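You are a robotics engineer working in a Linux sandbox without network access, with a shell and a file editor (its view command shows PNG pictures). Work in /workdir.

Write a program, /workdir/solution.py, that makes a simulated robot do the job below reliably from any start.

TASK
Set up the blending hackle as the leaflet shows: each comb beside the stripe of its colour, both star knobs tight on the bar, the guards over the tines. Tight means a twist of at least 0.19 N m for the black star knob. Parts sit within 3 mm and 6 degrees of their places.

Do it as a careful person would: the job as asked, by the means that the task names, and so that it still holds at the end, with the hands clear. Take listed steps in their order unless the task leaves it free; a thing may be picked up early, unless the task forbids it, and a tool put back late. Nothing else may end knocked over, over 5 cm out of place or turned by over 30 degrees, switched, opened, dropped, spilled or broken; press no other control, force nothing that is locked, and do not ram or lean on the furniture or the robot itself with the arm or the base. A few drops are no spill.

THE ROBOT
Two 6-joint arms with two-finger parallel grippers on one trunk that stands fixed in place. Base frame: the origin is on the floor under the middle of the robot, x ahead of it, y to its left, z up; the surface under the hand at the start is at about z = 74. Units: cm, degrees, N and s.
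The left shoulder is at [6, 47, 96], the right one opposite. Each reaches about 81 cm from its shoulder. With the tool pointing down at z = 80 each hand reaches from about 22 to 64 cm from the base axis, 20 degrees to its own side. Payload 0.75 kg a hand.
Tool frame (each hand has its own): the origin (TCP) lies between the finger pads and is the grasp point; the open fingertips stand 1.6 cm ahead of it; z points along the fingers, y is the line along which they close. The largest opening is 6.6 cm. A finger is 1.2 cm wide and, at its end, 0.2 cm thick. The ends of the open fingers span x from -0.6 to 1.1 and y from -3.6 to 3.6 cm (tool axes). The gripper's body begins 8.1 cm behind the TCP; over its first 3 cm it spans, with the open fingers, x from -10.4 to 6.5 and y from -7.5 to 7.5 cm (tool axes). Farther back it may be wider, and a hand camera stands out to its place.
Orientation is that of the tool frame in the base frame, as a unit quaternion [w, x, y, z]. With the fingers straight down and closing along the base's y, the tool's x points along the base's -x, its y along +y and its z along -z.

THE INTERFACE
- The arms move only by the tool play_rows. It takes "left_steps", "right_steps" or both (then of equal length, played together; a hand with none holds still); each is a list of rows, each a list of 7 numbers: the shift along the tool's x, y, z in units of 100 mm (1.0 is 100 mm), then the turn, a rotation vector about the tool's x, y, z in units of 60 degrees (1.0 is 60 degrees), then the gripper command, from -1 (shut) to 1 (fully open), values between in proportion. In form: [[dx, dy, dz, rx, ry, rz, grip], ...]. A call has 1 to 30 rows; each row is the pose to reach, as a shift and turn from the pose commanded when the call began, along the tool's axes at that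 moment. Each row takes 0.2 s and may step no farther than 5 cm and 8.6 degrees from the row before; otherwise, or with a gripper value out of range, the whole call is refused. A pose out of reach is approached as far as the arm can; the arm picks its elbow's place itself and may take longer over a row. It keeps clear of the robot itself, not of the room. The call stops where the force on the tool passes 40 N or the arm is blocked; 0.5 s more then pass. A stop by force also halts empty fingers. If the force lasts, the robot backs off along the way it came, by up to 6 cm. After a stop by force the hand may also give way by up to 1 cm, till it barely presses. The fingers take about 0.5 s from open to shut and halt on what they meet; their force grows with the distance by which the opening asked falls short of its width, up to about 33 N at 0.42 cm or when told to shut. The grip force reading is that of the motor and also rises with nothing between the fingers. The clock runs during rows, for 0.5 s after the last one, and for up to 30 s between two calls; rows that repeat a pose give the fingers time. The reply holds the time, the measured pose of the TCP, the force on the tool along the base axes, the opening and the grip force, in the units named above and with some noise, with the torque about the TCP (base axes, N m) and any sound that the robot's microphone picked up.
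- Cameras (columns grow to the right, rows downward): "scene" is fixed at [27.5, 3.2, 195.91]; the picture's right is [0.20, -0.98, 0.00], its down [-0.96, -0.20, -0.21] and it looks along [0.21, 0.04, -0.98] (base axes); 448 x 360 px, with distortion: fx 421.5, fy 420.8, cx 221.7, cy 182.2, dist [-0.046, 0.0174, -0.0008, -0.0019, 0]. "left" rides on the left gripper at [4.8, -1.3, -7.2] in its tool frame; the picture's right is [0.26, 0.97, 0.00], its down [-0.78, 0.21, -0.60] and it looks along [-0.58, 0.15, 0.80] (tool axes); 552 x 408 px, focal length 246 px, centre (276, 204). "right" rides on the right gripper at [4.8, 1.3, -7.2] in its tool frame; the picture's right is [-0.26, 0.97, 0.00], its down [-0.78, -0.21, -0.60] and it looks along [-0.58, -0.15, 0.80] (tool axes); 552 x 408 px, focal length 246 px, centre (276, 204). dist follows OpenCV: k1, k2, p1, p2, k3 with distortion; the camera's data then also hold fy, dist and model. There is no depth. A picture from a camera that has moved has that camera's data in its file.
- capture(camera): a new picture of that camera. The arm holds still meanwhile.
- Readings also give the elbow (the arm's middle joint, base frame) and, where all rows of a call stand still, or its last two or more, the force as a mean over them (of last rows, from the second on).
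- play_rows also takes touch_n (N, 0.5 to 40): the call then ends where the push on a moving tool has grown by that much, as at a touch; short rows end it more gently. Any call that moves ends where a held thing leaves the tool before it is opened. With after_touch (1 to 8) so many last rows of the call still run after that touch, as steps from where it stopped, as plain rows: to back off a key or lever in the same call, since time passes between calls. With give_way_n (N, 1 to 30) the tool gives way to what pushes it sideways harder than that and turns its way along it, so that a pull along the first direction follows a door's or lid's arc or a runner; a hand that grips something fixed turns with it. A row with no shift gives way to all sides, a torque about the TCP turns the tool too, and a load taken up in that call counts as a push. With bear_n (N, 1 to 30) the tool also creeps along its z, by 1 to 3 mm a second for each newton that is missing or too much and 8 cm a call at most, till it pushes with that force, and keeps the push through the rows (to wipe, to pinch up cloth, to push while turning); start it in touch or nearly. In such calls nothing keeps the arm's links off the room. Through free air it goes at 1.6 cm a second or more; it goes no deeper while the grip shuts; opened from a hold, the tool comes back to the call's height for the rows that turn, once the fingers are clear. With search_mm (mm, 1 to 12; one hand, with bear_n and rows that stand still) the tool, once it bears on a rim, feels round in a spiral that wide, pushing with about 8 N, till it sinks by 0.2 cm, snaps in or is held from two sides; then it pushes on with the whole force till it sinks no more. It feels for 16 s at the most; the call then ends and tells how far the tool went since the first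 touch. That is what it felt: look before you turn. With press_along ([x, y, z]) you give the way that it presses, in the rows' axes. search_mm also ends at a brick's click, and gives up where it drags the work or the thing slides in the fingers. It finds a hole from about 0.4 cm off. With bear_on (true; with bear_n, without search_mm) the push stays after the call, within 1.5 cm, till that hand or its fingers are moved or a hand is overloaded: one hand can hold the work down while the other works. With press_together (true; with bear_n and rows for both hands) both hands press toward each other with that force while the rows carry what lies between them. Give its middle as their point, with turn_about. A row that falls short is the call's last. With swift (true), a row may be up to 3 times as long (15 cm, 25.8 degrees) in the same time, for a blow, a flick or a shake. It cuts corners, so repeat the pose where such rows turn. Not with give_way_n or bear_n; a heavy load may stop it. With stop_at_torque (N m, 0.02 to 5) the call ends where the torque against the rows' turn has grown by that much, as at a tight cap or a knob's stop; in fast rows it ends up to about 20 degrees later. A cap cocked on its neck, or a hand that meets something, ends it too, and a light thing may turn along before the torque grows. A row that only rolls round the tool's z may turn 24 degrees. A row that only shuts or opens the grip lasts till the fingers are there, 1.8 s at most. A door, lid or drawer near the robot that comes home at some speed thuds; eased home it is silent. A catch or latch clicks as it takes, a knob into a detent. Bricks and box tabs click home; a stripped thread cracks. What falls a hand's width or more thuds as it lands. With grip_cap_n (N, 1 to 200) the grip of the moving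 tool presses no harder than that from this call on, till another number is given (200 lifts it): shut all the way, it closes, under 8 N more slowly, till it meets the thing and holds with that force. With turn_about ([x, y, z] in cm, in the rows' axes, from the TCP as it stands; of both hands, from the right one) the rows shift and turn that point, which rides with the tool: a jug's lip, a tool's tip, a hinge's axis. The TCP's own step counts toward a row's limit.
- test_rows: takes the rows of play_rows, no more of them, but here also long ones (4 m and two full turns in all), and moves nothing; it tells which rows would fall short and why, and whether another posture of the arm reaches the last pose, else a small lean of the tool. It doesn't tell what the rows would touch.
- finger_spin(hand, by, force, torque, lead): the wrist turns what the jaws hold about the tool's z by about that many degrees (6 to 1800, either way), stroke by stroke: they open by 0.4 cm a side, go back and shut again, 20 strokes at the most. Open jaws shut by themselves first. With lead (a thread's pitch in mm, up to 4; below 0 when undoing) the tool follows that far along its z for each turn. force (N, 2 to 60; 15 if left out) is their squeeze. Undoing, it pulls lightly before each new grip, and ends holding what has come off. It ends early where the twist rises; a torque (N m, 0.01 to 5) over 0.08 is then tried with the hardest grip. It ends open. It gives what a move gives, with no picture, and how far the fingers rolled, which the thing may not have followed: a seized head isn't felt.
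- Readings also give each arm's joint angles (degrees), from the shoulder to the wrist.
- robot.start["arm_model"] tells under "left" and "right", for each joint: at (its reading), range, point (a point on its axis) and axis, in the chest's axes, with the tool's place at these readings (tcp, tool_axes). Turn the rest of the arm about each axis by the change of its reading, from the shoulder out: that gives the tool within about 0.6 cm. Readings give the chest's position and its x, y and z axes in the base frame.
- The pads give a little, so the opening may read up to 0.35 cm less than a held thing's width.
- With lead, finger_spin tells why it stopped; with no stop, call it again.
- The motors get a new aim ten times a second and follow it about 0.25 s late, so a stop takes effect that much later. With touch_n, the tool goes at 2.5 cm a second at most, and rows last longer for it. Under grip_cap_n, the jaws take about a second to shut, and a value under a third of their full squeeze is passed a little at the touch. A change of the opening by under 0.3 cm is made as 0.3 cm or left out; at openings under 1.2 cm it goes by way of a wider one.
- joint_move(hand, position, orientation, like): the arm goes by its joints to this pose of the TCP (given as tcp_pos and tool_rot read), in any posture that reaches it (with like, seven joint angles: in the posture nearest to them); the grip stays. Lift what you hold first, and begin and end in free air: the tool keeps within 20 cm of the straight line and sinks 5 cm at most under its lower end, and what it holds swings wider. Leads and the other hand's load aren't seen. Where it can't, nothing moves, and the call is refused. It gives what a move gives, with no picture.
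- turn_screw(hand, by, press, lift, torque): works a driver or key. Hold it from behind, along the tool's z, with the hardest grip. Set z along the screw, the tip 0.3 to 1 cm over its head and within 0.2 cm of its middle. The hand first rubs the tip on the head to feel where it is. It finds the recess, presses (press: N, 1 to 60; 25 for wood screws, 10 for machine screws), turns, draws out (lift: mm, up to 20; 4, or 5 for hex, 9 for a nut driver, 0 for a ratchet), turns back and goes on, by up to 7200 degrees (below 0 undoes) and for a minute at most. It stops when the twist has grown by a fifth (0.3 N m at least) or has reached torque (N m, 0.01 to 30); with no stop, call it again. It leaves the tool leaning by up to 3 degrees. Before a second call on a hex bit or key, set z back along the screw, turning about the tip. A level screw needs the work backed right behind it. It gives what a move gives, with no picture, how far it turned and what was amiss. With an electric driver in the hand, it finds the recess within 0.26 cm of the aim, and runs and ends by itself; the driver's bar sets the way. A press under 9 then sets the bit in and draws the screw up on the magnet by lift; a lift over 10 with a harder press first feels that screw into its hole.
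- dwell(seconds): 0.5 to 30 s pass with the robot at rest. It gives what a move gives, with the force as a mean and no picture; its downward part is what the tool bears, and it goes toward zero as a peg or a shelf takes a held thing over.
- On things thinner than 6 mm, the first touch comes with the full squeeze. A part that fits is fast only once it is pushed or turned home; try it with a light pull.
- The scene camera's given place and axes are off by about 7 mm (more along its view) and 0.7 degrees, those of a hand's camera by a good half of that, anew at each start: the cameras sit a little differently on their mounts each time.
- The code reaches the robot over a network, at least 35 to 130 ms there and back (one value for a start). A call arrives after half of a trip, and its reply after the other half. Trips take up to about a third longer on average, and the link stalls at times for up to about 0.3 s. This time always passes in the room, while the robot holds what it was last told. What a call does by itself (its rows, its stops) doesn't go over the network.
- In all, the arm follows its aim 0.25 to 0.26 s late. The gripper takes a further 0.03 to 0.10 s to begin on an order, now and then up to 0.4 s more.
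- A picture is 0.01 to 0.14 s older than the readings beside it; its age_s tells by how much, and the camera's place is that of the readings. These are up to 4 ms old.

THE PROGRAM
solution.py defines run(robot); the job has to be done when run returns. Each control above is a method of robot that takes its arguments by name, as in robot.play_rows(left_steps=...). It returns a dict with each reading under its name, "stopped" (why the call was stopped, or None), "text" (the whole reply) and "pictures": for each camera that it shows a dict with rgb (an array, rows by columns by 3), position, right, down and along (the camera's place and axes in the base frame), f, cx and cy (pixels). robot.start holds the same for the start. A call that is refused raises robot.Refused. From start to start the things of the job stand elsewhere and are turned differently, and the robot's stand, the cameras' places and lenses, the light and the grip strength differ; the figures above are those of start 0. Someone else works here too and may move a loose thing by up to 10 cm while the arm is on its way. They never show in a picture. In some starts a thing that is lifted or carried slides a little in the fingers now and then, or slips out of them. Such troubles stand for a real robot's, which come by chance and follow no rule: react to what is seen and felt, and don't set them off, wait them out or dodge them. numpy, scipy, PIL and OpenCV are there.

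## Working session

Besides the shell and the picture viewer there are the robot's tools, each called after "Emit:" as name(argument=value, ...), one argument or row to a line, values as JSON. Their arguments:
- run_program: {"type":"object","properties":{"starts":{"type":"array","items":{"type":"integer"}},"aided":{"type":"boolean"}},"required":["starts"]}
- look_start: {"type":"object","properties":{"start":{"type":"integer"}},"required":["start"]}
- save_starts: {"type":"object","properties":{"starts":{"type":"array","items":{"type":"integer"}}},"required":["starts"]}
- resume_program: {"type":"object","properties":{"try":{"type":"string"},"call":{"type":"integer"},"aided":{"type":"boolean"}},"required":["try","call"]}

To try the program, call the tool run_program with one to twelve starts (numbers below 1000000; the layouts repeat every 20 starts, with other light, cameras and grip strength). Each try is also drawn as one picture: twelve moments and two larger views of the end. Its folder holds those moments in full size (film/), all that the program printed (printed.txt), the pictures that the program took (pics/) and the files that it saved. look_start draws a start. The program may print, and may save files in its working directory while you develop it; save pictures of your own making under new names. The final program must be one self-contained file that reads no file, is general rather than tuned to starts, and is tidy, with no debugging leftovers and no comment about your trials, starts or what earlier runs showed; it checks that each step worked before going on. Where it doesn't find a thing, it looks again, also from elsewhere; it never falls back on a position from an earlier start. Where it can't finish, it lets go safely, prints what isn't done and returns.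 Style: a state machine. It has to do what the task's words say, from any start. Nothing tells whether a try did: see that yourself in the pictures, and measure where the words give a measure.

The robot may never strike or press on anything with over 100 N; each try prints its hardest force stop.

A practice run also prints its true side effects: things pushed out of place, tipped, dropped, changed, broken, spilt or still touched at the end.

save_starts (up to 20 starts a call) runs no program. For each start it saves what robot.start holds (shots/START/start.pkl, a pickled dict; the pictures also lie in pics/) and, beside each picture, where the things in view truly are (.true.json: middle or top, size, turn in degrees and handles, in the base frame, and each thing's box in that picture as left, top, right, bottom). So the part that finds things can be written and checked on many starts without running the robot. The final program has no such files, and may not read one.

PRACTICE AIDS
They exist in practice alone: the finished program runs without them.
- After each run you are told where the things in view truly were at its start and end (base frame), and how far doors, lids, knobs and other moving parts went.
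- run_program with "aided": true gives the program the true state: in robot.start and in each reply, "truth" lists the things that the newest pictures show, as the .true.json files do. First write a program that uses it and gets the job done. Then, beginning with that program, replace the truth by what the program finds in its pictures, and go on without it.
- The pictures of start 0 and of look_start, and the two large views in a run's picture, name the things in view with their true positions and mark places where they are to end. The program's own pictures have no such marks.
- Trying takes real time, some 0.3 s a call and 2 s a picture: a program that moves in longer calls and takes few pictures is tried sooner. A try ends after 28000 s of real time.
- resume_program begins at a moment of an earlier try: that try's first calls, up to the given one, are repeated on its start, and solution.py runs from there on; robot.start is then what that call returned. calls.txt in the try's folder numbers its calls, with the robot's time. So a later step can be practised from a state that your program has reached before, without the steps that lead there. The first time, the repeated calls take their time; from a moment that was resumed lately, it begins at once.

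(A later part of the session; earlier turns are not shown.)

```bash
cd /workdir; cat src/50_room.py; cat dev/hooks.py; cat dev/sum.sh dev/lg.sh
```

```text
# ------------------------------------------------------------------ what is where

WORK_DEPTH = 35.0  # things are put no farther than this behind the table's edge
STAND = np.linspace((20, -70, 83.5), (20, 70, 83.5), 141)  # the front edge of the robot's own stand, with a margin
GROUND = Plan((10, -80), (90, 70), 0.25)
LOOKOUTS = [((29, 35, 106), 0, 10), ((42, 52, 104), -90, 0), ((42, 35, 104), -90, 0), ((38, 17, 104), -90, 5)]


def lookout(arm, number, survey=0):
    """Where a hand looks from; each further survey does so from somewhere else."""
    point, heading, lean = LOOKOUTS[number]
    swing = np.sin(2.0 * survey)
    point = np.add(point, [4 * swing, 3 * np.sin(3.7 * survey), -3 * abs(swing)])
    return hand_pose(point * [1, arm.side, 1], (heading + 12 * swing) * arm.side, lean)


class Room:
    """The table and the things on it, as the hand cameras have shown them."""

    def __init__(self, robot):
        self.arms = self.left, self.right = Arm(robot, "left"), Arm(robot, "right")
        self.calibration = Calibration(self.arms)
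        self.edge = self.wall = None  # the table's front edge, and its right end
        self.block = self.bare = None
        self.surveys = 0
        self.trays, self.loose, self.fitted = {}, [], []

    @property
    def front(self):
        """Where the table begins to be of use: at its edge, or clear of the robot's stand."""
        return max(self.edge, STAND[0, 0] + 3.5)

    def things(self, but=()):
        """Pose and kind of all that rests on the table, leaving out the given parts and kinds."""
        found = [(pose, TRAY, None) for pose in self.trays.values()] + [(p.pose, p.kind, p) for p in self.loose]
        if self.block is not None:
            found += [(self.block, BLOCK, None)] + [(self.block @ p.pose, p.kind, p) for p in self.fitted]
        return [(pose, kind) for pose, kind, part in found if kind not in but and (part is None or part not in but)]

    def screens(self, but=()):
        held = [(arm.pose @ arm.hold, arm.part.kind) for arm in self.arms if arm.part and arm.part not in but]
        return [(pose, kind.bodies) for pose, kind in self.things([TRAY, *but]) + held]

    def obstacles(self, but=()):
        return np.vstack([STAND, *(apply(pose, kind.skin) for pose, kind in self.things(but))])

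    def open_ground(self, but=(), bare=False):
        """A function that tells how far level points, given as complex numbers, lie from the things.

        With bare, all that was not seen to be the table's bare top counts as a thing too."""
        free = self.bare.copy() if bare else np.ones_like(self.bare)
        for pose, kind in self.things(but):
            GROUND.paint(free, apply(pose, kind.skin), 0)
        gaps = GROUND.cell * np.subtract(*(cv2.distanceTransform(mask, cv2.DIST_L2, 5) for mask in (free, 1 - free)))
        return lambda points: gaps[GROUND.cells(points.real, points.imag)]

    def free_spots(self, kind, wish):
        """Costs and poses in which a part can stand free on the table; the roomiest and nearest to the wish first."""
        steps, half = np.arange(-30.0, 31.0), (kind.size[0] - kind.size[1]) / 2
        offsets, gap, spots = np.add.outer(steps, 1j * steps).ravel(), self.open_ground(bare=True), {}
        centres = complex(*wish[:2, 3]) + offsets
        for yaw in yaw_of(wish) + np.array([0, 8, -8, 16, -16]):
            spine = np.linspace(-half, half, 2 + int(2 * half)) * np.exp(1j * np.radians(yaw))
            room = gap(centres[:, None] + spine).min(1) - kind.size[1] / 2
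            costs = np.abs(offsets) + 0.15 * abs(yaw - yaw_of(wish)) + 6 * np.maximum(2.0 - room, 0)
            for k in np.flatnonzero((room >= 0.4) & (centres.real > STAND[0, 0] + 8)):
                cell = np.round(offsets[k] / 2.5)
                spots[cell] = min(spots.get(cell, (np.inf,)), (costs[k], centres[k].real, centres[k].imag, yaw))
        return [(cost, flat(x, y, TABLE + kind.height, yaw)) for cost, x, y, yaw in sorted(spots.values())]

    def see_block(self, view):
        """Finds the block in the view. Gives its pose as this view has it, or None."""
        screens, fit = self.screens([BLOCK]), None
        if self.block is not None:
            fit = fit_pose([view], block_model, self.block, [1, 1, 0.5, 2, 2, 3], NEAR, screens)
            if fit.share < 0.75:
                fit = fit_pose([view], block_model, self.block, [2, 2, 1, 3, 3, 5], (16, *WIDE), screens)
        searched = fit is None or fit.share < 0.7
        if searched:
            fit = best_fit([view], block_model, search_block([view]), [3, 3, 1.5, 4, 4, 8], WIDE)
            fit = fit_pose([view], block_model, with_blue_left(view, fit.pose), [1, 1, 1, 3, 3, 3], NEAR, screens)
        if fit.share < 0.7 or fit.count < (40 if searched else 12):
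            return None
        if "block" not in self.calibration.marks:
            self.calibration.add("block", flat(*fit.pose[:2, 3], BLOCK_TOP, yaw_of(fit.pose)))
        self.calibration.loosen("block", 0.03, 0.07)
        seen = self.calibration.update("block", view, fit)
        self.block = self.calibration.place("block")
        return fit_pose([view], block_model, seen, [0.5, 0.5, 0.2, 0.2, 0.2, 1], (2, 1.5),
                        self.screens([BLOCK]), self.block).pose

    def see_tray(self, view, side):
        name, sigma, fit = f"tray {side}", [3, 3, 1.5, 3, 3, 5], None
        if side in self.trays:
            fit = fit_pose([view], tray_model, self.trays[side], sigma, WIDE)
        if fit is None or fit.share < 0.6:
            fit = fit_pose([view], tray_model, search_tray([view], side)[1], sigma, WIDE)
        if fit.share > 0.6 and fit.count > 40:
            if side not in self.trays:
                self.calibration.add(name, flat(*fit.pose[:2, 3], TRAY_TOP, yaw_of(fit.pose)))
            self.calibration.update(name, view, fit)
            self.trays[side] = self.calibration.place(name)

    def look_round(self):
        """Looks over the whole table from both sides, finds the block and the trays anew and gives the views."""
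        views = []
        for number in range(len(LOOKOUTS)):
            last = number == len(LOOKOUTS) - 1
            for arms in ([[arm] for arm in self.arms] if last else [self.arms]):
                drive({arm: arm.route([lookout(arm, number, self.surveys)], straight=False) for arm in arms})
                for arm in arms:
                    views.append(arm.view())
                    if number == 0 and self.edge is None:
                        arm.balance(views[-1])
                    if not last:
                        self.see_tray(views[-1], arm.side)
                    if number > 0:
                        self.see_block(views[-1])
                    if last:
                        arm.go(lookout(arm, number - 1), straight=False)
        self.surveys += 1
        if self.block is None:
            raise Trouble("the block is not to be seen")
        self.trays = {side: self.calibration.place(f"tray {side}") for side in self.trays}
        for view in views:
            view.move_to(view.arm.pose_at(view.angles) @ view.arm.mount)
        self.edge = self.edge or search_border(views, (12, -45), (48, 45), 0)
        self.wall = self.wall or search_border(views, (self.edge + 2, -82), (self.edge + 36, -54), 1)
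        return views

    def take_stock(self, views):
        """Finds the bare ground and the loose parts in the views."""
        known, self.loose = self.loose, []
        for view in views:
            view.hide(self.screens())
        self.bare = (GROUND.layer(views, "table", TABLE, unseen=-1) > -0.3).astype(np.uint8)
        GROUND.paint(self.bare, apply(self.block, box(BLOCK_LENGTH + 4, BLOCK_WIDTH + 4, 0, 1).corners), 1)
        self.bare = cv2.morphologyEx(self.bare, cv2.MORPH_CLOSE, disc(1 / GROUND.cell))
        self.bare[GROUND.grid[..., 0] < self.edge + 0.5] = 0
        for kind in (BLUE_COMB, RED_COMB, BAR, GUARD, KNOB):
            parts = self.spot(kind, views, [part.pose for part in known if part.kind is kind])
            self.loose += parts
            for view in views:
                view.hide([(part.pose, kind.bodies) for part in parts])

    def spot(self, kind, views, hints=()):
        """The loose parts of a kind that these views show. They are also looked for where the hints put them."""
        fits, wanted = [], len(self.empty_seats(kind))
        for guess in [*hints, *kind.search(views, (self.edge + 0.5, -66), (self.edge + 46, 58))] if wanted else ():
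            points = apply(guess, kind.model(np.array([0.0, 10.0, 30.0]))[:, :3])
            ranked = sorted(views, key=lambda v: -v.shows(points).mean() / np.linalg.norm(v.eye - guess[:3, 3]))
            fits.append(max((kind.fit(view, guess, NEAR) for view in ranked[:3]), key=Fit.worth))
        parts = []
        for fit in sorted(fits, key=Fit.worth, reverse=True):
            middle = apply(fit.pose, [kind.skin.mean(0)])
            if fit.share > 0.55 and fit.count > 12 and not any(
                    body.distance(apply(inverse(part.pose), middle))[0] < 0.8 for part in parts for body in kind.bodies):
                parts.append(Part(kind, fit.pose if kind.falls and toppled(fit.pose) else level(fit.pose)))
        return parts[:wanted]

    def sitter(self, kind, seat):
        return next((part for part in self.fitted if part.kind is kind and apart(seat, part.pose) < 1), None)

    def empty_seats(self, kind):
        return [seat for seat in SEATS[kind] if not self.sitter(kind, seat)]

# ---- dev hooks
import pickle as _pickle, time as _time, traceback as _tb, sys as _sys, copyreg as _cr
np.set_printoptions(linewidth=220, suppress=True, precision=2)
_logf = None
_T0 = _time.time()
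VIEWS = []; FITS = []
STOP = globals().get('STOP')
def LOG(*a):
    global _logf
    if _logf is None: _logf = open(globals().get('LOGNAME', 'log.txt'), 'w')
    print(*a, file=_logf, flush=True)
class Recorder:
    def __init__(s, robot):
        s._r = robot; s.start = robot.start; s.Refused = robot.Refused; s.n = 0
        s._f = open('replies.pkl', 'wb') if getattr(robot, 'replay', False) is not True else None
        s._dump(('start', {}, dict(robot.start)))
    def _dump(s, x):
        if s._f: _pickle.dump(x, s._f); s._f.flush()
    def __getattr__(s, k):
        def call(**kw):
            try: rep = getattr(s._r, k)(**kw)
            except s.Refused as e:
                s._dump((k, kw, str(e))); LOG('REFUSED', k, e); raise
            s.n += 1; s._dump((k, kw, dict(rep)))
            if k not in ('play_rows', 'capture') or rep.get('stopped'): LOG('#%d' % s.n, 'STOP', k, {a: b for a, b in kw.items() if 'steps' not in a}, rep['text'].split('\n')[0][:300])
            if 'sound' in rep['text'] or 'heard' in rep['text']: LOG('#%d' % s.n, 'SOUND', [l for l in rep['text'].split('\n') if 'sound' in l or 'heard' in l])
            return rep
        return call
_drive, _view, _grip, _fit = drive, Arm.view, grip, fit_pose
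def drive(paths, free=True, **o):
    r = _drive(paths, free, **o)
    for s, path in paths.items():
        want = s.pose_at(path[-1])
        LOG('    #%d t%.0f' % (s.robot.n, s.reply['clock']), s.name[0], 'rows', len(path), 'tip', s.tips, 'miss', s.tips - (want @ TIPS)[:3, 3], 'lean %.0f' % (180 - tilt_of(s.pose)), 'w', s.width, 'F', s.reply[s.name + '_contact_force'], '' if free else 'push %s twist %.2f' % (s.push(), s.twist()))
    return r
def _view2(s, picture=None):
    v = _view(s, picture); v.n = s.robot.n; v.width = s.width
    if getattr(s.robot._r, 'replay', False) is True: VIEWS.append(v)
    if 'JOB' in globals() and globals().get('VIEWFILE', s.robot._f):
        import zlib
        fr = _sys._getframe(1); chain = []; loc = {}
        while fr:
            chain.append(fr.f_code.co_name)
            for k in ('seat', 'rim', 'rest'):
                if k in fr.f_locals: loc.setdefault(k, fr.f_locals[k])
            for k in ('part', 'knob'):
                if isinstance(fr.f_locals.get(k), Part): loc.setdefault('part', id(fr.f_locals[k]))
            fr = fr.f_back
        with open(globals().get('VIEWFILE', 'views.pkl'), 'ab') as f: _pickle.dump((v.n, s.name, [c for c in chain if c not in ('outer', '<dictcomp>')][:4], loc, zlib.compress(_pickle.dumps(_state(JOB)))), f)
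    return v
def fit_pose(views, model, pose, sigma, reaches=(6, 4, 3, 2, 1.5), screens=(), prior=None, contrast=5.0):
    f = _fit(views, model, pose, sigma, reaches, screens, prior, contrast); f.views, f.model, f.screens, f.guess = views, model, screens, pose
    return f
def grip(arms, opening):
    _grip(arms, opening)
    for s in arms: LOG('    #%d grip' % s.robot.n, s.name[0], '%.1f' % opening, '->', s.width, s.reply[s.name + '_grip_force'])
Arm.view = _view2
def _P(p): return '%s yaw %.0f tilt %.0f' % (p[:3, 3], yaw_of(p), tilt_of(p))
def _watch(cls, name, tell):
    """logs a method's local variables when it ends"""
    inner = getattr(cls, name)
    def outer(*a, **k):
        got = {}
        def prof(fr, ev, arg):
            if ev == 'return' and fr.f_code is inner.__code__: got.update(fr.f_locals)
        def tr(fr, ev, arg):
            if fr.f_code is inner.__code__:
                fr.f_trace_lines = False
                def loc(fr, ev, arg):
                    if ev == 'return': got.update(fr.f_locals)
                    return loc
                _sys.settrace(lambda *x: None); return loc
        old = _sys.gettrace(); _sys.settrace(tr); r = None
        try:
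            r = inner(*a, **k); return r
        finally:
            _sys.settrace(old)
            try:
                L = type('L', (), got); f = got.get('fit'); v = got.get('view')
                if f is not None and v is not None and VIEWS: FITS.append((name, v, f))
                LOG('  ' + name, '#%d%s' % (v.n, v.arm.name[0]) if v is not None else '', 'share %.2f n %d' % (f.share, f.count) if f is not None else '', tell(L, r))
            except Exception as e: LOG('  ' + name, 'log failed', repr(e))
    setattr(cls, name, outer)
_watch(Room, 'see_block', lambda L, r: 'NONE' if r is None else '%s surprise %.0f resid %s' % (_P(L.self.block), L.self.calibration.surprise, difference(L.self.block, L.seen)))
_watch(Room, 'see_tray', lambda L, r: _P(L.fit.pose) + ' surprise %.0f' % getattr(L.self.calibration, 'surprise', -1))
_watch(Room, 'spot', lambda L, r: L.kind.name + ' edge %.1f ' % L.self.edge + ''.join('\n      %s %.2f %d' % (_P(f.pose), f.share, f.count) for f in L.fits) + '\n      -> %d' % len(r))
_watch(Hands, 'sight', lambda L, r: '%s %s off %s' % (L.kind.name, _P(L.fit.pose), difference(L.part.pose, L.fit.pose)))
_watch(Hands, 'see_held', lambda L, r: '%s moved %s' % (L.kind.name, difference(L.arm.taken, L.arm.hold)))
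_watch(Hands, 'aim', lambda L, r: 'MISS %s' % (' '.join(str(L.self.miss(*x)) for x in r.items()) + (' split %.2f' % np.ptp(list(L.misses.values()))) * (len(r) > 1) if r else None))
_watch(Hands, 'centre', lambda L, r: 'CENTRE %d %s' % (L._, ' '.join(str(L.self.miss(*x)) for x in L.goals.items())))
_watch(Hands, 'lower', lambda L, r: 'LOWER %s attempt %d %s' % (L.self.holders()[0].part.kind.name, L.attempt, ' '.join(str(L.self.miss(*x)) for x in L.goals.items())))
_watch(Hands, 'seated', lambda L, r: 'CONFIRM %s %s denials %d views %d %s' % (L.kind.name, r is not None, L.denials, len(L.views), difference(L.fit.guess, L.fit.pose)))
_watch(KnobKind, 'fit_seated', lambda L, r: 'KNOB %.2f %d z %.2f' % (r.share, r.count, r.pose[2, 3] - 80.6))
_watch(Job, 'tighten', lambda L, r: 'TIGHT height %.2f' % L.height)
_watch(Arm, 'feel', lambda L, r: 'FEEL %s %s' % (L.self.tips, L.self.reply['text'].split('\n')[-1][:300]))
_watch(Job, 'pull', lambda L, r: 'PULL %s lean %d gone %.1f' % (np.array([L.side, L.end, L.heading, L.length]), L.lean, getattr(L, 'gone', -1)))
_watch(Job, 'askew', lambda L, r: 'ASKEW %d %s' % (len(r), [(p.pose[:2, 3], round(float(np.degrees(p.pose[1, 2])), 1), p.tries) for p in L.self.fitted if p.kind is GUARD]) if any(p.kind is GUARD for p in L.self.fitted) else '')
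_watch(Tow, 'plan', lambda L, r: 'fault %.1f %s' % r)
for _n, _t in globals().get('WATCH', {}).items(): _watch(*_n, _t)
_step = Job.step
class _Pick(_pickle.Pickler):
    def persistent_id(s, o):
        if isinstance(o, Recorder): return 'robot'
        if isinstance(o, Kind): return o.name
        if isinstance(o, type) and o.__name__ in ('Job', 'Arm', 'Part', 'Calibration'): return 'class ' + o.__name__
def _state(j):
    """plain data of a job"""
    parts = {id(p): p for p in j.loose + j.fitted + [a.part for a in j.arms if a.part]}
    def enc(o):
        if isinstance(o, Part): return ('part', id(o))
        if isinstance(o, Kind): return ('kind', o.name)
        if isinstance(o, list): return [enc(x) for x in o]
        return o
    d = lambda o, skip: {k: enc(v) for k, v in vars(o).items() if k not in skip}
    return dict(job=d(j, ('arms', 'left', 'right', 'robot', 'calibration')), arms=[d(a, ('robot', 'reply')) for a in j.arms],
                cal=d(j.calibration, ('arms',)), parts={k: d(p, ()) for k, p in parts.items()})
def _restore(j, st):
    kinds = {k.name: k for k in SEATS}; parts = {k: Part.__new__(Part) for k in st['parts']}
    def dec(o):
        if isinstance(o, tuple) and len(o) == 2 and isinstance(o[0], str) and o[0] == 'part': return parts[o[1]]
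        if isinstance(o, tuple) and len(o) == 2 and isinstance(o[0], str) and o[0] == 'kind': return kinds[o[1]]
        if isinstance(o, list): return [dec(x) for x in o]
        return o
    for o, d in [(j, st['job']), (j.calibration, st['cal']), *zip(j.arms, st['arms']), *((parts[k], d) for k, d in st['parts'].items())]:
        vars(o).update({k: dec(v) for k, v in d.items()})
    return parts
def _step2(s, state):
    LOG('=== %s #%d t%.0f real %.0f' % (state.name, s.robot.n, max(a.reply['clock'] for a in s.arms), _time.time() - _T0))
    if s.robot._f and state is not State.CHOOSE:
        with open('states.pkl', 'ab') as f: _pickle.dump((s.robot.n, state.name, _state(s)), f)
    if STOP and STOP(s, state): return State.END
    return _step(s, state)
Job.step = _step2
_print = print
def print(*a, **k):
    if 'file' not in k: LOG('!!!', *a)
    _print(*a, **k)
def run(robot):
    global JOB
    r = Recorder(robot)
    try:
        JOB = Job(r)
        if 'RESUME' in globals():
            import base64
            n, name, st = _pickle.loads(base64.b64decode(RESUME)); _restore(JOB, st); r.n = n; state = State[name]
            r.start = dict(r.start, pictures={h: robot.capture(camera=h)['pictures'][h] for h in ('left', 'right')})
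            while state is not State.END: state = JOB.step(state)
        else: JOB.run()
    except Exception as e:
        if type(e).__name__ == 'EndOfReplay': raise
        LOG(_tb.format_exc()); print('EXC', repr(e))
    LOG('real time %.0f' % (_time.time() - _T0))
#!/bin/bash
# sum.sh 'glob' [from state regex] : the main events of runs
for d in /workdir/runs/$1; do echo "#### $(basename $d)"; grep -E "^===|!!!|STOP|SOUND|EXC|Error|TIGHT " $d/log.txt | grep -v "CHOOSE\|stop_at_torque" | sed 's/  */ /g; s/\[ /[/g; s/ t[0-9]* real.*//; s/=== /|/; s/|COMB #/c/; s/|TOW #/t/' | cut -c1-110 | head -${2:-60} | tr '\n' ' ' | sed 's/|CALIBRATE #0 |SURVEY #0 //'; echo; done
#!/bin/bash
# lg.sh run from to : log lines between two call numbers
awk -v a=$2 -v b=$3 '{ if (match($0,/#[0-9]+/)) n=substr($0,RSTART+1,RLENGTH-1)+0; if (n>=a && n<=b) print }' /workdir/runs/$1/log.txt | sed 's/  */ /g; s/\[ /[/g; s/ \]/]/g' | cut -c1-${4:-170}
```

```bash
cd /workdir; cat src/30_arm.py
```

```text
# ------------------------------------------------------------------ the arms

SHOULDER = np.array([6.0, 47.0, 96.0])
UPPER_ARM, ELBOW_SET, FOREARM, HAND = 30.0, 5.955, 30.0, 19.97
JOINT_LOW = np.array([-170, -45, 33, -115, 14, -168])
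JOINT_HIGH = np.array([170, 66, 150, 115, 122, 168])
STIFFNESS = np.array([1.2, 4.0, 5.0, 0.8, 2.5, 0.15])  # N m a degree
OPEN = 6.6
LEANS = (-38.0, 50.0)  # within these the hand keeps off the table; above zero the camera is on the low side
TABLE = 74.0
DOWN = np.diag([-1.0, 1.0, -1.0, 1.0])
TIPS = shift(0.47, 0.0, 1.6)
CAMERAS = {
    "left": frame([[0.2563, -0.7758, -0.5765], [0.9666, 0.2055, 0.1531], [0, -0.5965, 0.8026]], [4.858, -1.2, -7.138]),
    "right": frame([[-0.2562, -0.7756, -0.5769], [0.9666, -0.2054, -0.1531], [0, -0.5969, 0.8024]],
                   [4.865, 1.263, -7.223]),
}
# How far the terms of an arm's error model may stray: base, flange, joint zeros, waves of the big joints, links.
ERROR_SIGMA = np.r_[[0.3] * 6, [0.15] * 3, [0.3] * 3, 1, 1, 1, 2.5, 1.5, 2.5, [0.45] * 6, 0.3, 0.3]


def hand_pose(point, heading, lean=0.0, towards=None):
    """The tool with its fingertips at the point, its camera facing the heading and its fingers leaning.

    They point away from the wrist towards the heading, unless another bearing is given."""
    towards = heading if towards is None else towards
    return shift(*point) @ turn(z=towards) @ turn(y=-lean) @ turn(z=heading - towards) @ DOWN @ inverse(TIPS)


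def forward(shoulder, angles, stretch=(0.0, 0.0)):
    waist, lift, elbow, roll, pitch, spin = angles
    return (shift(*shoulder) @ turn(z=waist) @ turn(y=lift) @ shift(ELBOW_SET, 0, UPPER_ARM + stretch[0])
            @ turn(y=elbow) @ shift(z=FOREARM + stretch[1]) @ turn(z=roll) @ turn(y=pitch) @ turn(z=spin)
            @ shift(z=HAND))


def backward(shoulder, pose):
    """The joint angles for a tool pose; for one out of reach, those of the straight arm."""
    wrist = pose[:3, 3] - HAND * pose[:3, 2] - shoulder
    upper, span = np.hypot(UPPER_ARM, ELBOW_SET), np.linalg.norm(wrist)
    bend = np.arctan2(ELBOW_SET, UPPER_ARM)
    cosines = (upper ** 2 + span ** 2 - FOREARM ** 2) / (2 * upper * span), \
        (span ** 2 - upper ** 2 - FOREARM ** 2) / (2 * upper * FOREARM)
    inner, outer = np.arccos(np.clip(cosines, -1, 1))
    waist, lift, elbow = np.degrees([np.arctan2(wrist[1], wrist[0]),
                                     np.arctan2(np.hypot(*wrist[:2]), wrist[2]) - inner - bend, outer + bend])
    rest = (turn(z=waist) @ turn(y=lift + elbow))[:3, :3].T @ pose[:3, :3]
    hand = np.arctan2(rest[1, 2], rest[0, 2]), np.arccos(np.clip(rest[2, 2], -1, 1)), np.arctan2(rest[2, 1], -rest[2, 0])
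    return np.r_[waist, lift, elbow, np.degrees(hand)]


def in_range(angles, spare=0.0):
    return bool(((angles > JOINT_LOW - spare) & (angles < JOINT_HIGH + spare)).all())


def finger_rows(width):
    """Samples along the dark outline of the two open fingertips."""
    rows = []
    for side in (1, -1):
        front, rear = np.array([[0.964, side * (width / 2 + 0.031), 1.672], [-0.016, side * (width / 2 - 0.019), 1.555]])
        for a, b, outward in ((front, front + [0.609, side * 1.275, -3], [1, 0, 0.6]), (front, rear, [0, -side, 0.5]),
                              (rear, rear + [-1.053, side * 0.285, -3], [-0.3, -side, 0])):
            rows.append(edge_rows(a, b, outward, -GREY, CAMERAS["left"][:3, 3], spacing=0.01))
    return np.vstack(rows)


def finger_body(side, levels):
    return Convex([[x, side * y, z] for z, xs, ys in levels for x in xs for y in ys])


FINGERS = {side: [finger_body(side, [(1.72, (-0.08, 1.02), (-0.05, 0.1)), (-4.2, (-2.15, 2.25), (0.45, 2.6))]),
                  finger_body(side, [(-4.05, (-2.1, 2.35), (0.4, 2.5)), (-4.7, (-2.3, 3.0), (0.4, 2.65)),
                                     (-6.2, (-2.8, 2.95), (0.4, 2.75))])] for side in (1, -1)}
PALM, WRIST = box(16.9, 15, -18, -8.1, x=-1.95), prism(5.5, -24, -18, 8)


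def finger_screens(pose, width):
    return [(pose @ shift(y=side * width / 2), bodies) for side, bodies in FINGERS.items()]


class Trouble(Exception):
    """A step did not work."""


class Rethink(Trouble):
    """A part was seen to lie otherwise than the step had reckoned with."""


class Arm:
    """One arm. Its poses are those of the real fingers: the motor readings corrected by an error model."""

    def __init__(self, robot, name):
        self.robot, self.name = robot, name
        self.side = 1 if name == "left" else -1
        self.shoulder = SHOULDER * [1, self.side, 1]
        self.errors = np.zeros(len(ERROR_SIGMA))
        self.mount = CAMERAS[name]
        self.gains = np.ones(3)
        self.opening = OPEN
        self.part = self.hold = self.taken = None  # what it holds; how that lies in it now, and did at first
        self.read(robot.start)
        self.resume()

    def read(self, reply):
        w, x, y, z = reply[self.name + "_tool_rot"]
        joints = np.delete(reply[self.name + "_joint angles"], 2) * [-self.side, 1, 1, -self.side, 1, -self.side]
        axes = Rotation.from_quat([x, y, z, w]).as_matrix() + forward(self.shoulder, joints)[:3, :3]
        self.angles = backward(self.shoulder, frame(axes, reply[self.name + "_tcp_pos"]))
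        self.width = reply[self.name + "_grip_width"]
        self.reply = reply

    def pose_at(self, angles, errors=None):
        errors = self.errors if errors is None else errors
        wave = np.radians(2 * (angles[:3] - [-35 * self.side, 35, 70]))
        angles = angles + errors[12:18] + np.r_[errors[18:21] * np.sin(wave) + errors[21:24] * (np.cos(wave) - 1), 0, 0, 0]
        base = moved(shift(*self.shoulder), errors[:6])
        return moved(base @ forward(np.zeros(3), angles, errors[24:26]), errors[6:12])

    @property
    def pose(self):
        return self.pose_at(self.angles)

    @property
    def tips(self):
        return (self.pose @ TIPS)[:3, 3]

    def solve(self, pose):
        """The joint angles that put the real fingers at this pose."""
        ideal = angles = backward(self.shoulder, pose)
        aim = pose
        for _ in range(3):
            aim = pose @ inverse(self.pose_at(angles)) @ forward(self.shoulder, angles)
            angles = backward(self.shoulder, aim)
        angles[5] = ideal[5] + wrap(angles[5] - ideal[5])
        return angles

    def reaches(self, pose):
        return in_range(self.solve(pose))

    def nearest(self, pose):
        """The pose, tipped about the fingertips towards the shoulder as far as the arm's length needs."""
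        tips = (pose @ TIPS)[:3, 3]
        radial = flat(*tips, self.bearing(tips))
        for lean in range(40):
            tipped = radial @ turn(y=-lean) @ inverse(radial) @ pose
            if self.solve(tipped)[2] > JOINT_LOW[2] + 1:
                break
        return tipped

    def swung(self, point, offset):
        """The pose, turned about the wrist so that a point of the tool shifts by a small offset."""
        wrist = apply(self.pose, [0, 0, -HAND])
        lever = apply(self.pose, point) - wrist
        return shift(*wrist) @ turn(*np.degrees(np.cross(lever, offset) / (lever @ lever))) @ shift(*-wrist) @ self.pose

    def bearing(self, point):
        return np.degrees(np.arctan2(point[1] - self.shoulder[1], point[0] - self.shoulder[0]))

    def distance(self, point):
        return np.linalg.norm(point[:2] - self.shoulder[:2])

    def slack(self, angles):
        """How far each joint sags under its order, and how far friction lets it trail."""
        lift, fore = np.radians([angles[1], angles[1] + angles[2]])
        load = 5.4 * np.sin(lift + 0.17) + 2.9 * np.sin(fore)
        return (np.array([0, 0.2 + 0.14 * load, 0.35, 0, 0, 0]),
                np.array([0.06, 0.16 + 0.095 * abs(load), 0.2, 0.06, 0.06, 0.06]))

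    def levers(self, angles):
        """For each joint, its torque for a unit force on the fingertips along each of the base axes."""
        tips = [(forward(self.shoulder, angles + step) @ TIPS)[:3, 3] for step in np.r_[np.zeros((1, 6)), 1e-3 * np.eye(6)]]
        return np.degrees(np.array(tips[1:]) - tips[0]) * 10

    def order_for(self, angles, way, push=None):
        sag, trail = self.slack(angles)
        strain = 0 if push is None else self.levers(angles) @ push / STIFFNESS
        return forward(self.shoulder, angles - sag + way * trail + strain)

    def push(self):
        """The force of the fingertips, told by how far the joints stay from their orders."""
        sag, trail = self.slack(self.angles)
        strain = backward(self.shoulder, self.aim) + sag - self.way * trail - self.angles
        weight = 1 / (0.15 + 0.3 * trail[:5]) / STIFFNESS[:5]
        return np.linalg.lstsq(self.levers(self.angles)[:5] * weight[:, None],
                               (strain * STIFFNESS)[:5] * weight, rcond=None)[0]

    def twist(self):
        """The torque about the fingers' direction, in N m."""
        return abs(self.pose[:3, 2] @ self.reply[self.name + "_torque"])

    def resume(self):
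        """Takes up from the readings after the robot has moved or stopped by itself."""
        self.way, self.drawn = np.zeros(6), False
        self.aim = self.order_for(self.angles, self.way)

    def orders(self, path, push):
        """The orders that lead the joints along a path, each joint with the lead that its friction needs."""
        orders, before, turned = [], self.angles, self.angles[1]
        for angles in path:
            moving = np.abs(angles - before) > 0.04
            if moving[1] and (angles[1] - before[1]) * self.way[1] <= 0:
                turned = before[1]
            self.way = np.where(moving, np.sign(angles - before), self.way)
            before = np.where(moving, angles, before)
            orders.append(self.order_for(angles, self.way, push))
        self.drawn = abs(before[1] - turned) >= min(2.5, np.ptp(np.r_[self.angles[1], path[:, 1]]) / 2)
        return orders

    def settle(self):
        """Tells from the readings after a free move where the motors' aim really is.

        A shoulder that turned back at the very end may have stuck anywhere within its friction."""
        ways = [self.way] if self.drawn else [np.r_[self.way[0], way, self.way[2:]] for way in np.linspace(-1, 1, 9)]
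        drifts = np.array([difference(self.aim, self.order_for(self.angles, way)) for way in ways])
        sizes = np.linalg.norm(drifts[:, :3], axis=1)
        if sizes.min() > 1.6:
            raise Trouble(f"something is in the {self.name} hand's way")
        self.way = ways[sizes.argmin()]
        self.aim = moved(self.aim, drifts[sizes.argmin()] * (1.0 if sizes.min() > 0.5 else 0.6))

    def route(self, stations, speed=3.5, straight=True):
        """Joint angles for rows through the stations, at a speed in cm a row, slowing down at the end."""
        dense, last = [self.angles], self.pose
        for station in stations:
            step = difference(last, station)
            count = int(max(np.linalg.norm(step[:3]) / 2, np.linalg.norm(step[3:]) / 6)) + 1
            if straight:
                dense += [self.solve(moved(last, step * k / count)) for k in range(1, count + 1)]
            else:
                dense += list(np.linspace(dense[-1], self.solve(station), count + 1)[1:])
            last = station
        dense = np.array(dense)
        if not in_range(dense[-1], 3.5):
            raise Trouble(f"the {self.name} hand can't reach there")
        poses = [forward(self.shoulder, angles) for angles in dense]
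        steps = np.array([difference(a, b) for a, b in zip(poses, poses[1:])])
        lengths = np.maximum(np.linalg.norm(steps[:, :3], axis=1), np.linalg.norm(steps[:, 3:], axis=1) / 2.2)
        marks = np.r_[0, np.cumsum(np.maximum(lengths, 0.25 * np.abs(np.diff(dense, axis=0)).max(1)) + 1e-6)]
        stops, pace = [marks[-1]], min(speed, 0.12)
        while stops[-1] - pace > 0:
            stops.append(stops[-1] - pace)
            pace = min(speed, 2.5 * pace)
        return np.array([[np.interp(stop, marks, joint) for joint in dense.T] for stop in stops[::-1]])

    def go(self, *stations, speed=3.5, straight=True, **options):
        return drive({self: self.route(stations, speed, straight)}, **options)

    def feel(self):
        """Lets the robot feel round with the held part, pressing down, till that sinks.

        A search that runs out leaves the motors' aim unknown, so it is ended with a stop by touch."""
        down = -self.pose[2, :3]
        unknown = play([{self: self.aim}] * 2, True, bear_n=8, search_mm=4, press_along=down.tolist())
        self.resume()
        if unknown and self.go(shift(z=-2.5) @ self.pose, speed=0.2, free=False, may_stop=True, touch_n=1):
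            raise Trouble(f"the {self.name} hand feels nothing under it")

    def view(self, picture=None):
        picture = picture or self.robot.capture(camera=self.name)["pictures"][self.name]
        view = View(picture, self.pose @ self.mount, self.gains)
        view.arm, view.angles = self, self.angles
        view.screens = finger_screens(self.pose, self.width)
        return view

    def outlook(self, pose):
        """What the camera would have in sight with the open hand at this pose."""
        view = View(self.robot.start["pictures"][self.name], pose @ self.mount)
        view.screens = finger_screens(pose, OPEN)
        return view

    def balance(self, view):
        """Sets the camera's gains so that the table has its usual colour."""
        pixels = view.project(np.dstack([Plan((33, -45), (62, 45), 0.5).grid, np.full((58, 180), TABLE)]))
        colours = view.sample(cv2.blur(view.rgb, (5, 5)), pixels)[view.inside(pixels)] + 1
        logs = np.log(colours)
        warm, green = logs[:, 0] - logs[:, 2], logs[:, 1] - (logs[:, 0] + logs[:, 2]) / 2
        table = (np.abs(warm - 0.08) < 0.2) & (green > 0.06) & (colours[:, 1] > 60)
        if table.sum() > 200:
            change = np.array([132, 142, 127]) / np.median(colours[table], 0)
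            self.gains = self.gains * change
            view.rgb, view.shades = np.minimum(view.rgb * change, 255 * self.gains.min()).astype(np.float32), {}

    def find_fingers(self, picture):
        """Measures the camera's place on the gripper from the open fingers in its picture."""
        rows = finger_rows(self.width)
        fit = fit_pose([View(picture, CAMERAS[self.name])], lambda eye: rows, np.eye(4), [0.35] * 3 + [0.25] * 3,
                       (24, 24, 16, 10, 6, 4, 3, 2))
        self.mount = inverse(fit.pose) @ CAMERAS[self.name]
        return fit.share > 0.8


def drive(paths, free=True, push=None, may_stop=False, **options):
    """Leads arms along paths of joint angles, all at once. Tells whether they got through.

    A free move is one that touches nothing; push is the force that the fingertips are to exert."""
    count = max(len(path) for path in paths.values())
    orders = {}
    for arm, path in paths.items():
        marks = np.linspace(len(path), 1, count)[::-1] - 1
        orders[arm] = [arm.aim] + arm.orders(np.transpose([np.interp(marks, range(len(path)), joint)
                                                           for joint in np.transpose(path)]), push)
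    rows = []
    for index in range(count):
        steps = {arm: difference(*poses[index:index + 2]) for arm, poses in orders.items()}
        parts = int(max(max(np.linalg.norm(step[:3]) / 4.7, np.linalg.norm(step[3:]) / 8.4) for step in steps.values())) + 1
        rows += [{arm: moved(orders[arm][index], step * k / parts) for arm, step in steps.items()}
                 for k in range(1, parts + 1)]
    done = all(play(rows[first:first + 30], may_stop, **options) for first in range(0, len(rows), 30))
    if done and free:
        for arm in paths:
            arm.settle()
    return done


def grip(arms, opening):
    for arm in arms:
        arm.opening = opening
    play([{arm: arm.aim for arm in arms}] * 2)


def play(rows, may_stop=False, **options):
    """Sends rows, each an order for the same arms, to the motors."""
    for arm in rows[0]:
        grip = float(np.clip(2 * arm.opening / OPEN - 1, -1, 1))
        options[arm.name + "_steps"] = [(difference(arm.aim, row[arm]) / [10, 10, 10, 60, 60, 60]).tolist() + [grip]
                                        for row in rows]
    reply = arm.robot.play_rows(**options)
    for arm, order in rows[-1].items():
        arm.read(reply)
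        arm.aim = order
        if reply["stopped"]:
            arm.resume()
    if reply["stopped"] and not may_stop:
        raise Trouble(f"the {arm.name} arm was stopped: {reply['stopped']}")
    return not reply["stopped"]


class Calibration:
    """A Kalman filter over both arms' error models and the places of the things that lie flat on the table."""

    def __init__(self, arms):
        self.arms = arms
        self.values = np.zeros(2 * len(ERROR_SIGMA))
        self.covariance = np.diag(np.tile(ERROR_SIGMA, 2) ** 2)
        self.marks = {}

    def add(self, name, pose):
        """Starts a landmark anew near this pose."""
        if name not in self.marks:
            self.marks[name] = len(self.values), pose[2, 3]
            self.values, self.covariance = np.pad(self.values, (0, 3)), np.pad(self.covariance, (0, 3))
        own = slice(self.marks[name][0], self.marks[name][0] + 3)
        self.values[own] = pose[0, 3], pose[1, 3], yaw_of(pose)
        self.covariance[own], self.covariance[:, own] = 0, 0
        self.covariance[own, own] = np.diag([10.0, 10.0, 20.0]) ** 2

    def loosen(self, name, cm, degrees):
        """Allows for a landmark having crept."""
        own = self.marks[name][0] + np.arange(3)
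        self.covariance[own, own] += np.square([cm, cm, degrees])

    def place(self, name, values=None):
        first, height = self.marks[name]
        x, y, yaw = (self.values if values is None else values)[first:first + 3]
        return flat(x, y, height, yaw)

    def update(self, name, view, fit):
        """Takes in a sighting of a landmark, and puts the view's camera where the new model has it."""
        arm, size = view.arm, len(ERROR_SIGMA)
        seen = inverse(view.pose) @ fit.pose
        own = size * self.arms.index(arm) + np.arange(size)
        used = np.r_[own, self.marks[name][0] + np.arange(3)]
        noise = 4 * fit.covariance + np.diag([0.1, 0.1, 0.15, 0.8, 0.8, 0.3]) ** 2

        def misfit(values):
            return difference(self.place(name, values), arm.pose_at(view.angles, values[own]) @ arm.mount @ seen)

        for fresh in (False, True):
            values = self.values
            for _ in range(2):
                slopes, now = np.zeros((6, len(values))), misfit(values)
                slopes[:, used] = np.array([misfit(values + 1e-3 * step) - now
                                            for step in np.eye(len(values))[used]]).T * 1e3
                surprise = now + slopes @ (self.values - values)
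                weight = np.linalg.inv(slopes @ self.covariance @ slopes.T + noise)
                gain = self.covariance @ slopes.T @ weight
                values = self.values - gain @ surprise
            self.surprise = surprise @ weight @ surprise
            if self.surprise < 30:
                self.values, self.covariance = values, self.covariance - gain @ slopes @ self.covariance
                break
            if not fresh:
                self.add(name, flat(*fit.pose[:2, 3], self.marks[name][1], yaw_of(fit.pose)))
        for number, each in enumerate(self.arms):
            each.errors = self.values[size * number:size * (number + 1)].copy()
        view.move_to(arm.pose_at(view.angles) @ arm.mount)
        return view.pose @ seen
```

```bash
cd /workdir; cat src/20_vision.py; cat dev/g.py
```

```text
# ------------------------------------------------------------------ pictures and edge fitting

GREY = np.array([0.3, 0.5, 0.2])
WIDE, NEAR = (12, 9, 6, 4, 3, 2, 1.5), (6, 4, 3, 2, 1.5)  # how far, in pixels, the rounds of a fit look for edges


class View:
    """A picture without distortion, its camera's pose and the bodies that may hide things in it."""

    def __init__(self, picture, pose, gains=1.0):
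        self.f, self.centre = picture["f"], np.array([picture["cx"], picture["cy"]])
        rgb = np.ascontiguousarray(picture["rgb"])
        if picture.get("dist") is not None:
            lens, ideal = (np.array([[self.f, 0, self.centre[0]], [0, fy, self.centre[1]], [0, 0, 1]])
                           for fy in (picture.get("fy", self.f), self.f))
            rgb = cv2.undistort(rgb, lens, np.array(picture["dist"], float), None, ideal)
        self.rgb = np.minimum(rgb * gains, 255 * np.min(gains)).astype(np.float32)
        self.size = np.array(rgb.shape[1::-1])
        self.pose = pose
        self.screens = []
        self.shades = {}

    @property
    def eye(self):
        return self.pose[:3, 3]

    def move_to(self, pose):
        change = pose @ inverse(self.pose)
        self.pose, self.screens = pose, [(change @ place, bodies) for place, bodies in self.screens]

    def hide(self, screens):
        self.screens, self.shades = self.screens + screens, {}

    def project(self, points):
        local = apply(inverse(self.pose), points)
        depth = local[..., 2:]
        return np.where(depth > 0.3, self.f * local[..., :2] / np.maximum(depth, 0.3) + self.centre, -1e4)

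    def rays(self, pixels):
        pixels = (np.asarray(pixels, float) - self.centre) / self.f
        return np.concatenate([pixels, np.ones_like(pixels[..., :1])], -1) @ self.pose[:3, :3].T

    def on_level(self, pixels, z):
        rays = self.rays(pixels)
        return self.eye + rays * (z - self.eye[2]) / np.minimum(rays[..., 2:], -1e-3)

    def inside(self, pixels, border=3):
        return ((pixels >= border) & (pixels <= self.size - 1 - border)).all(-1)

    def sample(self, image, pixels):
        maps = pixels.astype(np.float32).reshape(len(pixels), -1, 2)
        values = cv2.remap(image, maps, None, cv2.INTER_LINEAR, borderMode=cv2.BORDER_REPLICATE)
        return values.reshape(pixels.shape[:-1] + image.shape[2:])

    def shows(self, points, screens=()):
        """Which points lie in the picture with no known body before them."""
        shown = self.inside(self.project(points))
        for pose, bodies in [*self.screens, *screens]:
            back = inverse(pose)
            eye, local = apply(back, self.eye), apply(back, points)
            for body in bodies:
                enter, leave = body.pierce(eye, local)
                shown &= ~((enter < leave) & (enter < 0.995) & (leave > 0))
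        return shown

    def veil(self, screens):
        """A screen that hides all that is seen against these bodies: they are shrunk towards the eye."""
        return np.eye(4), [Convex(self.eye + (apply(pose, body.corners + 0.12 * np.sign(body.corners - body.corners.mean(0)))
                                              - self.eye) / 10) for pose, bodies in screens for body in bodies]

    def cover(self, screens):
        """A mask of the pixels that these bodies cover."""
        mask = np.zeros(self.rgb.shape[:2], np.uint8)
        for pose, bodies in screens:
            for body in bodies:
                pixels = self.project(apply(pose, body.corners))
                pixels = pixels[pixels[:, 0] > -1e4]
                if len(pixels) > 2:
                    hull = cv2.convexHull((pixels * 4).round().astype(np.int32))
                    cv2.fillConvexPoly(mask, hull, 1, shift=2)
        return mask > 0

    def shade(self, name):
        """A map from -1 to 1 of how well each pixel has the named colour."""
        if not self.shades:
            logs = np.log(cv2.GaussianBlur(self.rgb, (0, 0), 0.7) + 8)
            warm, green = logs[..., 0] - logs[..., 2], logs[..., 1] - (logs[..., 0] + logs[..., 2]) / 2
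            light = np.exp(logs @ GREY.astype(np.float32))
            red = ramp(green, -0.13, -0.27) * ramp(warm, 0.25, 0.45)
            plain = ramp(np.abs(warm), 0.26, 0.14)
            table = plain * ramp(green, 0.035, 0.065)
            self.shades = {"red": red, "blue": ramp(warm, -0.15, -0.4), "wood": ramp(warm, 0.2, 0.38) * (1 - red),
                           "table": table, "grey": plain - table, "black": ramp(light, 135, 95) * plain,
                           "light": ramp(light, 40, 280), "free": ~self.cover(self.screens)}
        return 2 * self.shades[name].astype(np.float32) - 1


def ramp(values, none, full):
    return np.clip((values - none) / (full - none), 0, 1)


class Plan:
    """A level grid over the table on which pictures are laid out and shapes are looked for."""

    def __init__(self, low, high, cell):
        self.cell = cell
        self.grid = np.stack(np.meshgrid(*(np.arange(a, b, cell) for a, b in zip(low, high)), indexing="ij"), -1)

    def cells(self, x, y):
        return tuple(np.clip((values - low) / self.cell + 0.5, 0, count - 1).astype(int)
                     for values, low, count in zip((x, y), self.grid[0, 0], self.grid.shape))

    def paint(self, layer, points, value):
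        """Fills the points' hull, as seen from above."""
        rows, columns = self.cells(points[:, 0], points[:, 1])
        cv2.fillConvexPoly(layer, cv2.convexHull(np.c_[columns, rows].astype(np.int32)), value)

    def layer(self, views, shade, *levels, unseen=0.0):
        """How well the upright column over each cell has the shade, mainly by the nearest views that show it."""
        total, weights = 1e-9 * unseen, 1e-9
        for view in views:
            values = []
            for z in levels:
                points = np.dstack([self.grid, np.full(self.grid.shape[:2], z)])
                pixels = view.project(points)
                known = view.inside(pixels, 1) & (view.sample(view.shade("free"), pixels) > 0)
                values.append(np.where(known, view.sample(view.shade(shade), pixels), np.nan))
            weight = np.isfinite(values).mean(0) ** 2 * (30 / np.linalg.norm(points - view.eye, axis=2)) ** 5
            total, weights = total + weight * np.nan_to_num(np.fmin.reduce(values)), weights + weight
        return (total / weights).astype(np.float32)

    def search(self, layers, yaws, count=1, gaps=(2.5, 2.5)):
        """The best places (score, x, y, yaw) of a shape: for each layer, rectangles (x, y, length, width, weight).

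        They lie at least the gaps apart, along the shape or across it."""
        reach = max(np.hypot(abs(x) + length / 2, abs(y) + width / 2)
                    for _, shape in layers for x, y, length, width, _ in shape)
        steps = np.arange(-int(reach / self.cell) - 1, int(reach / self.cell) + 2) * self.cell
        spots = np.stack(np.meshgrid(steps, steps, indexing="ij"), -1)
        scores = []
        for yaw in yaws:
            u, v = np.moveaxis(spots @ turn(z=yaw)[:2, :2], -1, 0)
            kernels = [sum(weight * ramp(length / 2 - np.abs(u - x), -self.cell / 2, self.cell / 2)
                           * ramp(width / 2 - np.abs(v - y), -self.cell / 2, self.cell / 2)
                           for x, y, length, width, weight in shape) for _, shape in layers]
            scores.append(sum(cv2.filter2D(layer, -1, kernel, borderType=cv2.BORDER_CONSTANT)
                              for (layer, _), kernel in zip(layers, kernels)) / np.abs(kernels).sum())
        best, which, found = np.max(scores, 0), np.argmax(scores, 0), []
        for _ in range(count):
            cell = np.unravel_index(best.argmax(), best.shape)
            found.append((best[cell], *self.grid[cell], yaws[which[cell]]))
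            best[(np.abs((self.grid - self.grid[cell]) @ turn(z=found[-1][3])[:2, :2]) < gaps).all(2)] = -9
        return found


def edge_rows(a, b, outward, colour, eye, signed=True, spacing=0.013):
    """Samples along an edge, evenly spaced as the eye sees it: point, tangent, outward way, colour weights, sign flag.

    The weighted colour falls in the outward way, or, without a sign, just changes."""
    tangent = unit(np.subtract(b, a, dtype=float))
    margin = min(0.12, np.linalg.norm(np.subtract(b, a)) / 4)
    a, b = a + margin * tangent, b - margin * tangent
    near, far = np.linalg.norm(a - eye), np.linalg.norm(b - eye)
    count = int(np.clip(np.linalg.norm((a - eye) / near - (b - eye) / far) / spacing, 1, 60) + 0.5)
    even = (np.arange(count) + 0.5) / count
    along = even * near / (even * near + (1 - even) * far)
    return np.c_[a + along[:, None] * (b - a), np.tile(np.r_[tangent, outward, colour, signed], (count, 1))]


def rectangle_rows(x, y, z, length, width, colour, eye, sign=1.0):
    corners = np.array([[1, 1, 0], [-1, 1, 0], [-1, -1, 0], [1, -1, 0]]) * [length / 2, width / 2, 0]
    return np.vstack([edge_rows(a + [x, y, z], b + [x, y, z], sign * unit(a + b), colour, eye)
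                      for a, b in zip(corners, np.roll(corners, -1, 0))])


def circle_rows(x, radius, colour, eye, signed=True):
    """Samples round a level circle."""
    count = int(np.clip(600 * radius / np.linalg.norm(eye - [x, 0, 0]), 4, 24))
    outward = ring(1.0, 0.0, count)
    return np.c_[outward * radius + [x, 0, 0], np.cross([0, 0, 1], outward), outward,
                 np.tile(np.r_[colour, signed], (count, 1))]


def outline_rows(bodies, eye, colour, signed=True, rounding=0.0, spacing=0.013):
    """Samples along the silhouette of a union of convex bodies with rounded edges."""
    found = [np.zeros((0, 13))]
    for body in bodies:
        for a, b, first, second in body.edges:
            if (first @ (eye - a) > 0) == (second @ (eye - a) > 0):
                continue
            outward = unit(np.cross(b - a, a - eye))
            outward *= np.sign(outward @ (first + second))
            rows = edge_rows(a, b, outward, colour, eye, signed, spacing)
            for other in bodies:
                if other is not body:
                    enter, leave = other.pierce(eye, rows[:, :3] + 0.03 * outward)
                    rows = rows[enter > leave]
            rows[:, :3] += rounding * outward
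            found.append(rows)
    return np.vstack(found)


def crease_rows(bodies, eye, colour, signed=False):
    """Samples along the visible edges between two visible faces; the upper face is the inner side."""
    found = [np.zeros((0, 13))]
    for body in bodies:
        for a, b, first, second in body.edges:
            if min(first @ unit(eye - a), second @ unit(eye - a)) < 0.12:
                continue
            outward = (second - first) * (1 if first[2] > second[2] else -1)
            rows = edge_rows(a, b, unit(outward), colour, eye, signed)
            for other in bodies:
                if other is not body:
                    enter, leave = other.pierce(eye, rows[:, :3] + 0.02 * (first + second))
                    rows = rows[(enter > leave) | (enter > 1)]
            found.append(rows)
    return np.vstack(found)


def match_edges(view, pose, rows, reach, contrast):
    """For each sample: its pixel, its normal in the picture, how far along that the edge lies, and if one does."""
    points = apply(pose, rows[:, :3])
    pixels = view.project(points)
    tangent = unit(view.project(points + 0.01 * rows[:, 3:6] @ pose[:3, :3].T) - pixels)
    normal = tangent[:, ::-1] * [-1, 1]
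    outward = view.project(points + 0.01 * rows[:, 6:9] @ pose[:3, :3].T) - pixels
    normal *= np.where((outward * normal).sum(1) < 0, -1, 1)[:, None]
    steps = np.arange(-reach - 1.0, reach + 1.01, 0.5)
    line = pixels[:, None] + steps[:, None] * normal[:, None]
    colours = sum(view.sample(view.rgb, line + side * tangent[:, None]) for side in (-1, 0, 1)) / 3
    fall = colours[:, :-2] - colours[:, 2:]
    slope = np.where(rows[:, 12:] > 0, (fall * rows[:, None, 9:12]).sum(2), 0.6 * np.linalg.norm(fall, axis=2))
    middle, steps = slope[:, 1:-1], steps[2:-2]
    peaks = (middle >= slope[:, :-2]) & (middle > slope[:, 2:]) & (middle > contrast)
    score = peaks * np.sqrt(np.abs(middle)) * np.exp(-0.5 * (steps / (0.7 * reach + 0.5)) ** 2)
    best, each = score.argmax(1), np.arange(len(rows))
    before, peak, after = (slope[each, best + k] for k in range(3))
    offset = steps[best] + 0.25 * (before - after) / np.minimum(before - 2 * peak + after, -1e-6)
    return pixels, normal, offset, peaks[each, best]


class Fit:
    """A fitted pose, how many edge samples agree with it, how many were expected, and its covariance."""

    def __init__(self, pose, count, expected, covariance):
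        self.pose, self.count, self.expected, self.covariance = pose, count, expected, covariance
        self.share = count / max(expected, 1)

    def worth(self):
        return self.count * self.share ** 2


def fit_pose(views, model, pose, sigma, reaches=NEAR, screens=(), prior=None, contrast=5.0):
    """Moves the pose till the model's edges lie on those of the views.

    model(eye) gives the edge samples; sigma tells how far the pose may stray from the prior, in its own axes."""
    prior = pose if prior is None else prior
    stiffness = 1 / np.asarray(sigma, float) ** 2
    for reach in reaches:
        slopes, offsets, expected = [np.zeros((0, 6))], [np.zeros(0)], 0
        for view in views:
            rows = model(apply(inverse(pose), view.eye))
            rows = rows[view.shows(apply(pose, rows[:, :3]), screens)]
            if len(rows) == 0:
                continue
            pixels, normal, offset, found = match_edges(view, pose, rows, reach, contrast)
            change = [view.project(apply(moved(pose, 1e-3 * step), rows[:, :3])) - pixels for step in np.eye(6)]
            slopes.append(np.einsum("knd,nd->nk", 1e3 * np.array(change), normal)[found])
            offsets.append(offset[found])
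            expected += len(rows)
        slopes, offsets = np.vstack(slopes), np.concatenate(offsets)
        step, strayed = np.zeros(6), difference(prior, pose)
        for scale in np.geomspace(reach, max(reach / 5, 0.35), 5):
            weight = 2 / (1 + ((offsets - slopes @ step) / scale) ** 2) ** 2 / max(scale, 1.0) ** 2
            information = slopes.T @ (slopes * weight[:, None]) + np.diag(stiffness)
            step = np.linalg.solve(information, slopes.T @ (weight * offsets) - stiffness * strayed)
        pose = moved(pose, step)
    count = int((np.abs(offsets - slopes @ step) < 0.8).sum())
    return Fit(pose, count, expected, np.linalg.inv(information))


def best_fit(views, model, guesses, sigma, reaches, screens=(), enough=0.85):
    """The best of the fits from several first guesses."""
    fits = []
    for guess in guesses:
        fits.append(fit_pose(views, model, guess, sigma, reaches, screens))
        if fits[-1].share > enough and fits[-1].count > 15:
            break
    return max(fits, key=Fit.worth)
"""from g import * : the present sources and the dev tools"""
import sys; sys.path.insert(0,'/workdir/dev')
from play import *; from tools import *
g=fresh(); globals().update({k:v for k,v in g.items() if k not in('print','run') and not k.startswith('__')})
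def runs(pat): return sorted((d.split('/')[-1] for p in pat.split(',') for d in glob.glob('/workdir/runs/'+p)),key=lambda d:(d[:3],int(d.split('start')[1])))
def D(v,items,scale=2,crop=None,gamma=.8): return draw(g,v,items,scale=scale,crop=crop,gamma=gamma)
GREEN,REDC,CYAN=(0,255,0),(255,0,0),(0,255,255)
def rep_iter(run):
    f=open(f'/workdir/runs/{run}/replies.pkl','rb'); n=-1
    while True:
        try: k,kw,rep=pickle.load(f)
        except Exception: break
        if isinstance(rep,str): continue
        n+=1; yield n,k,kw,rep
```

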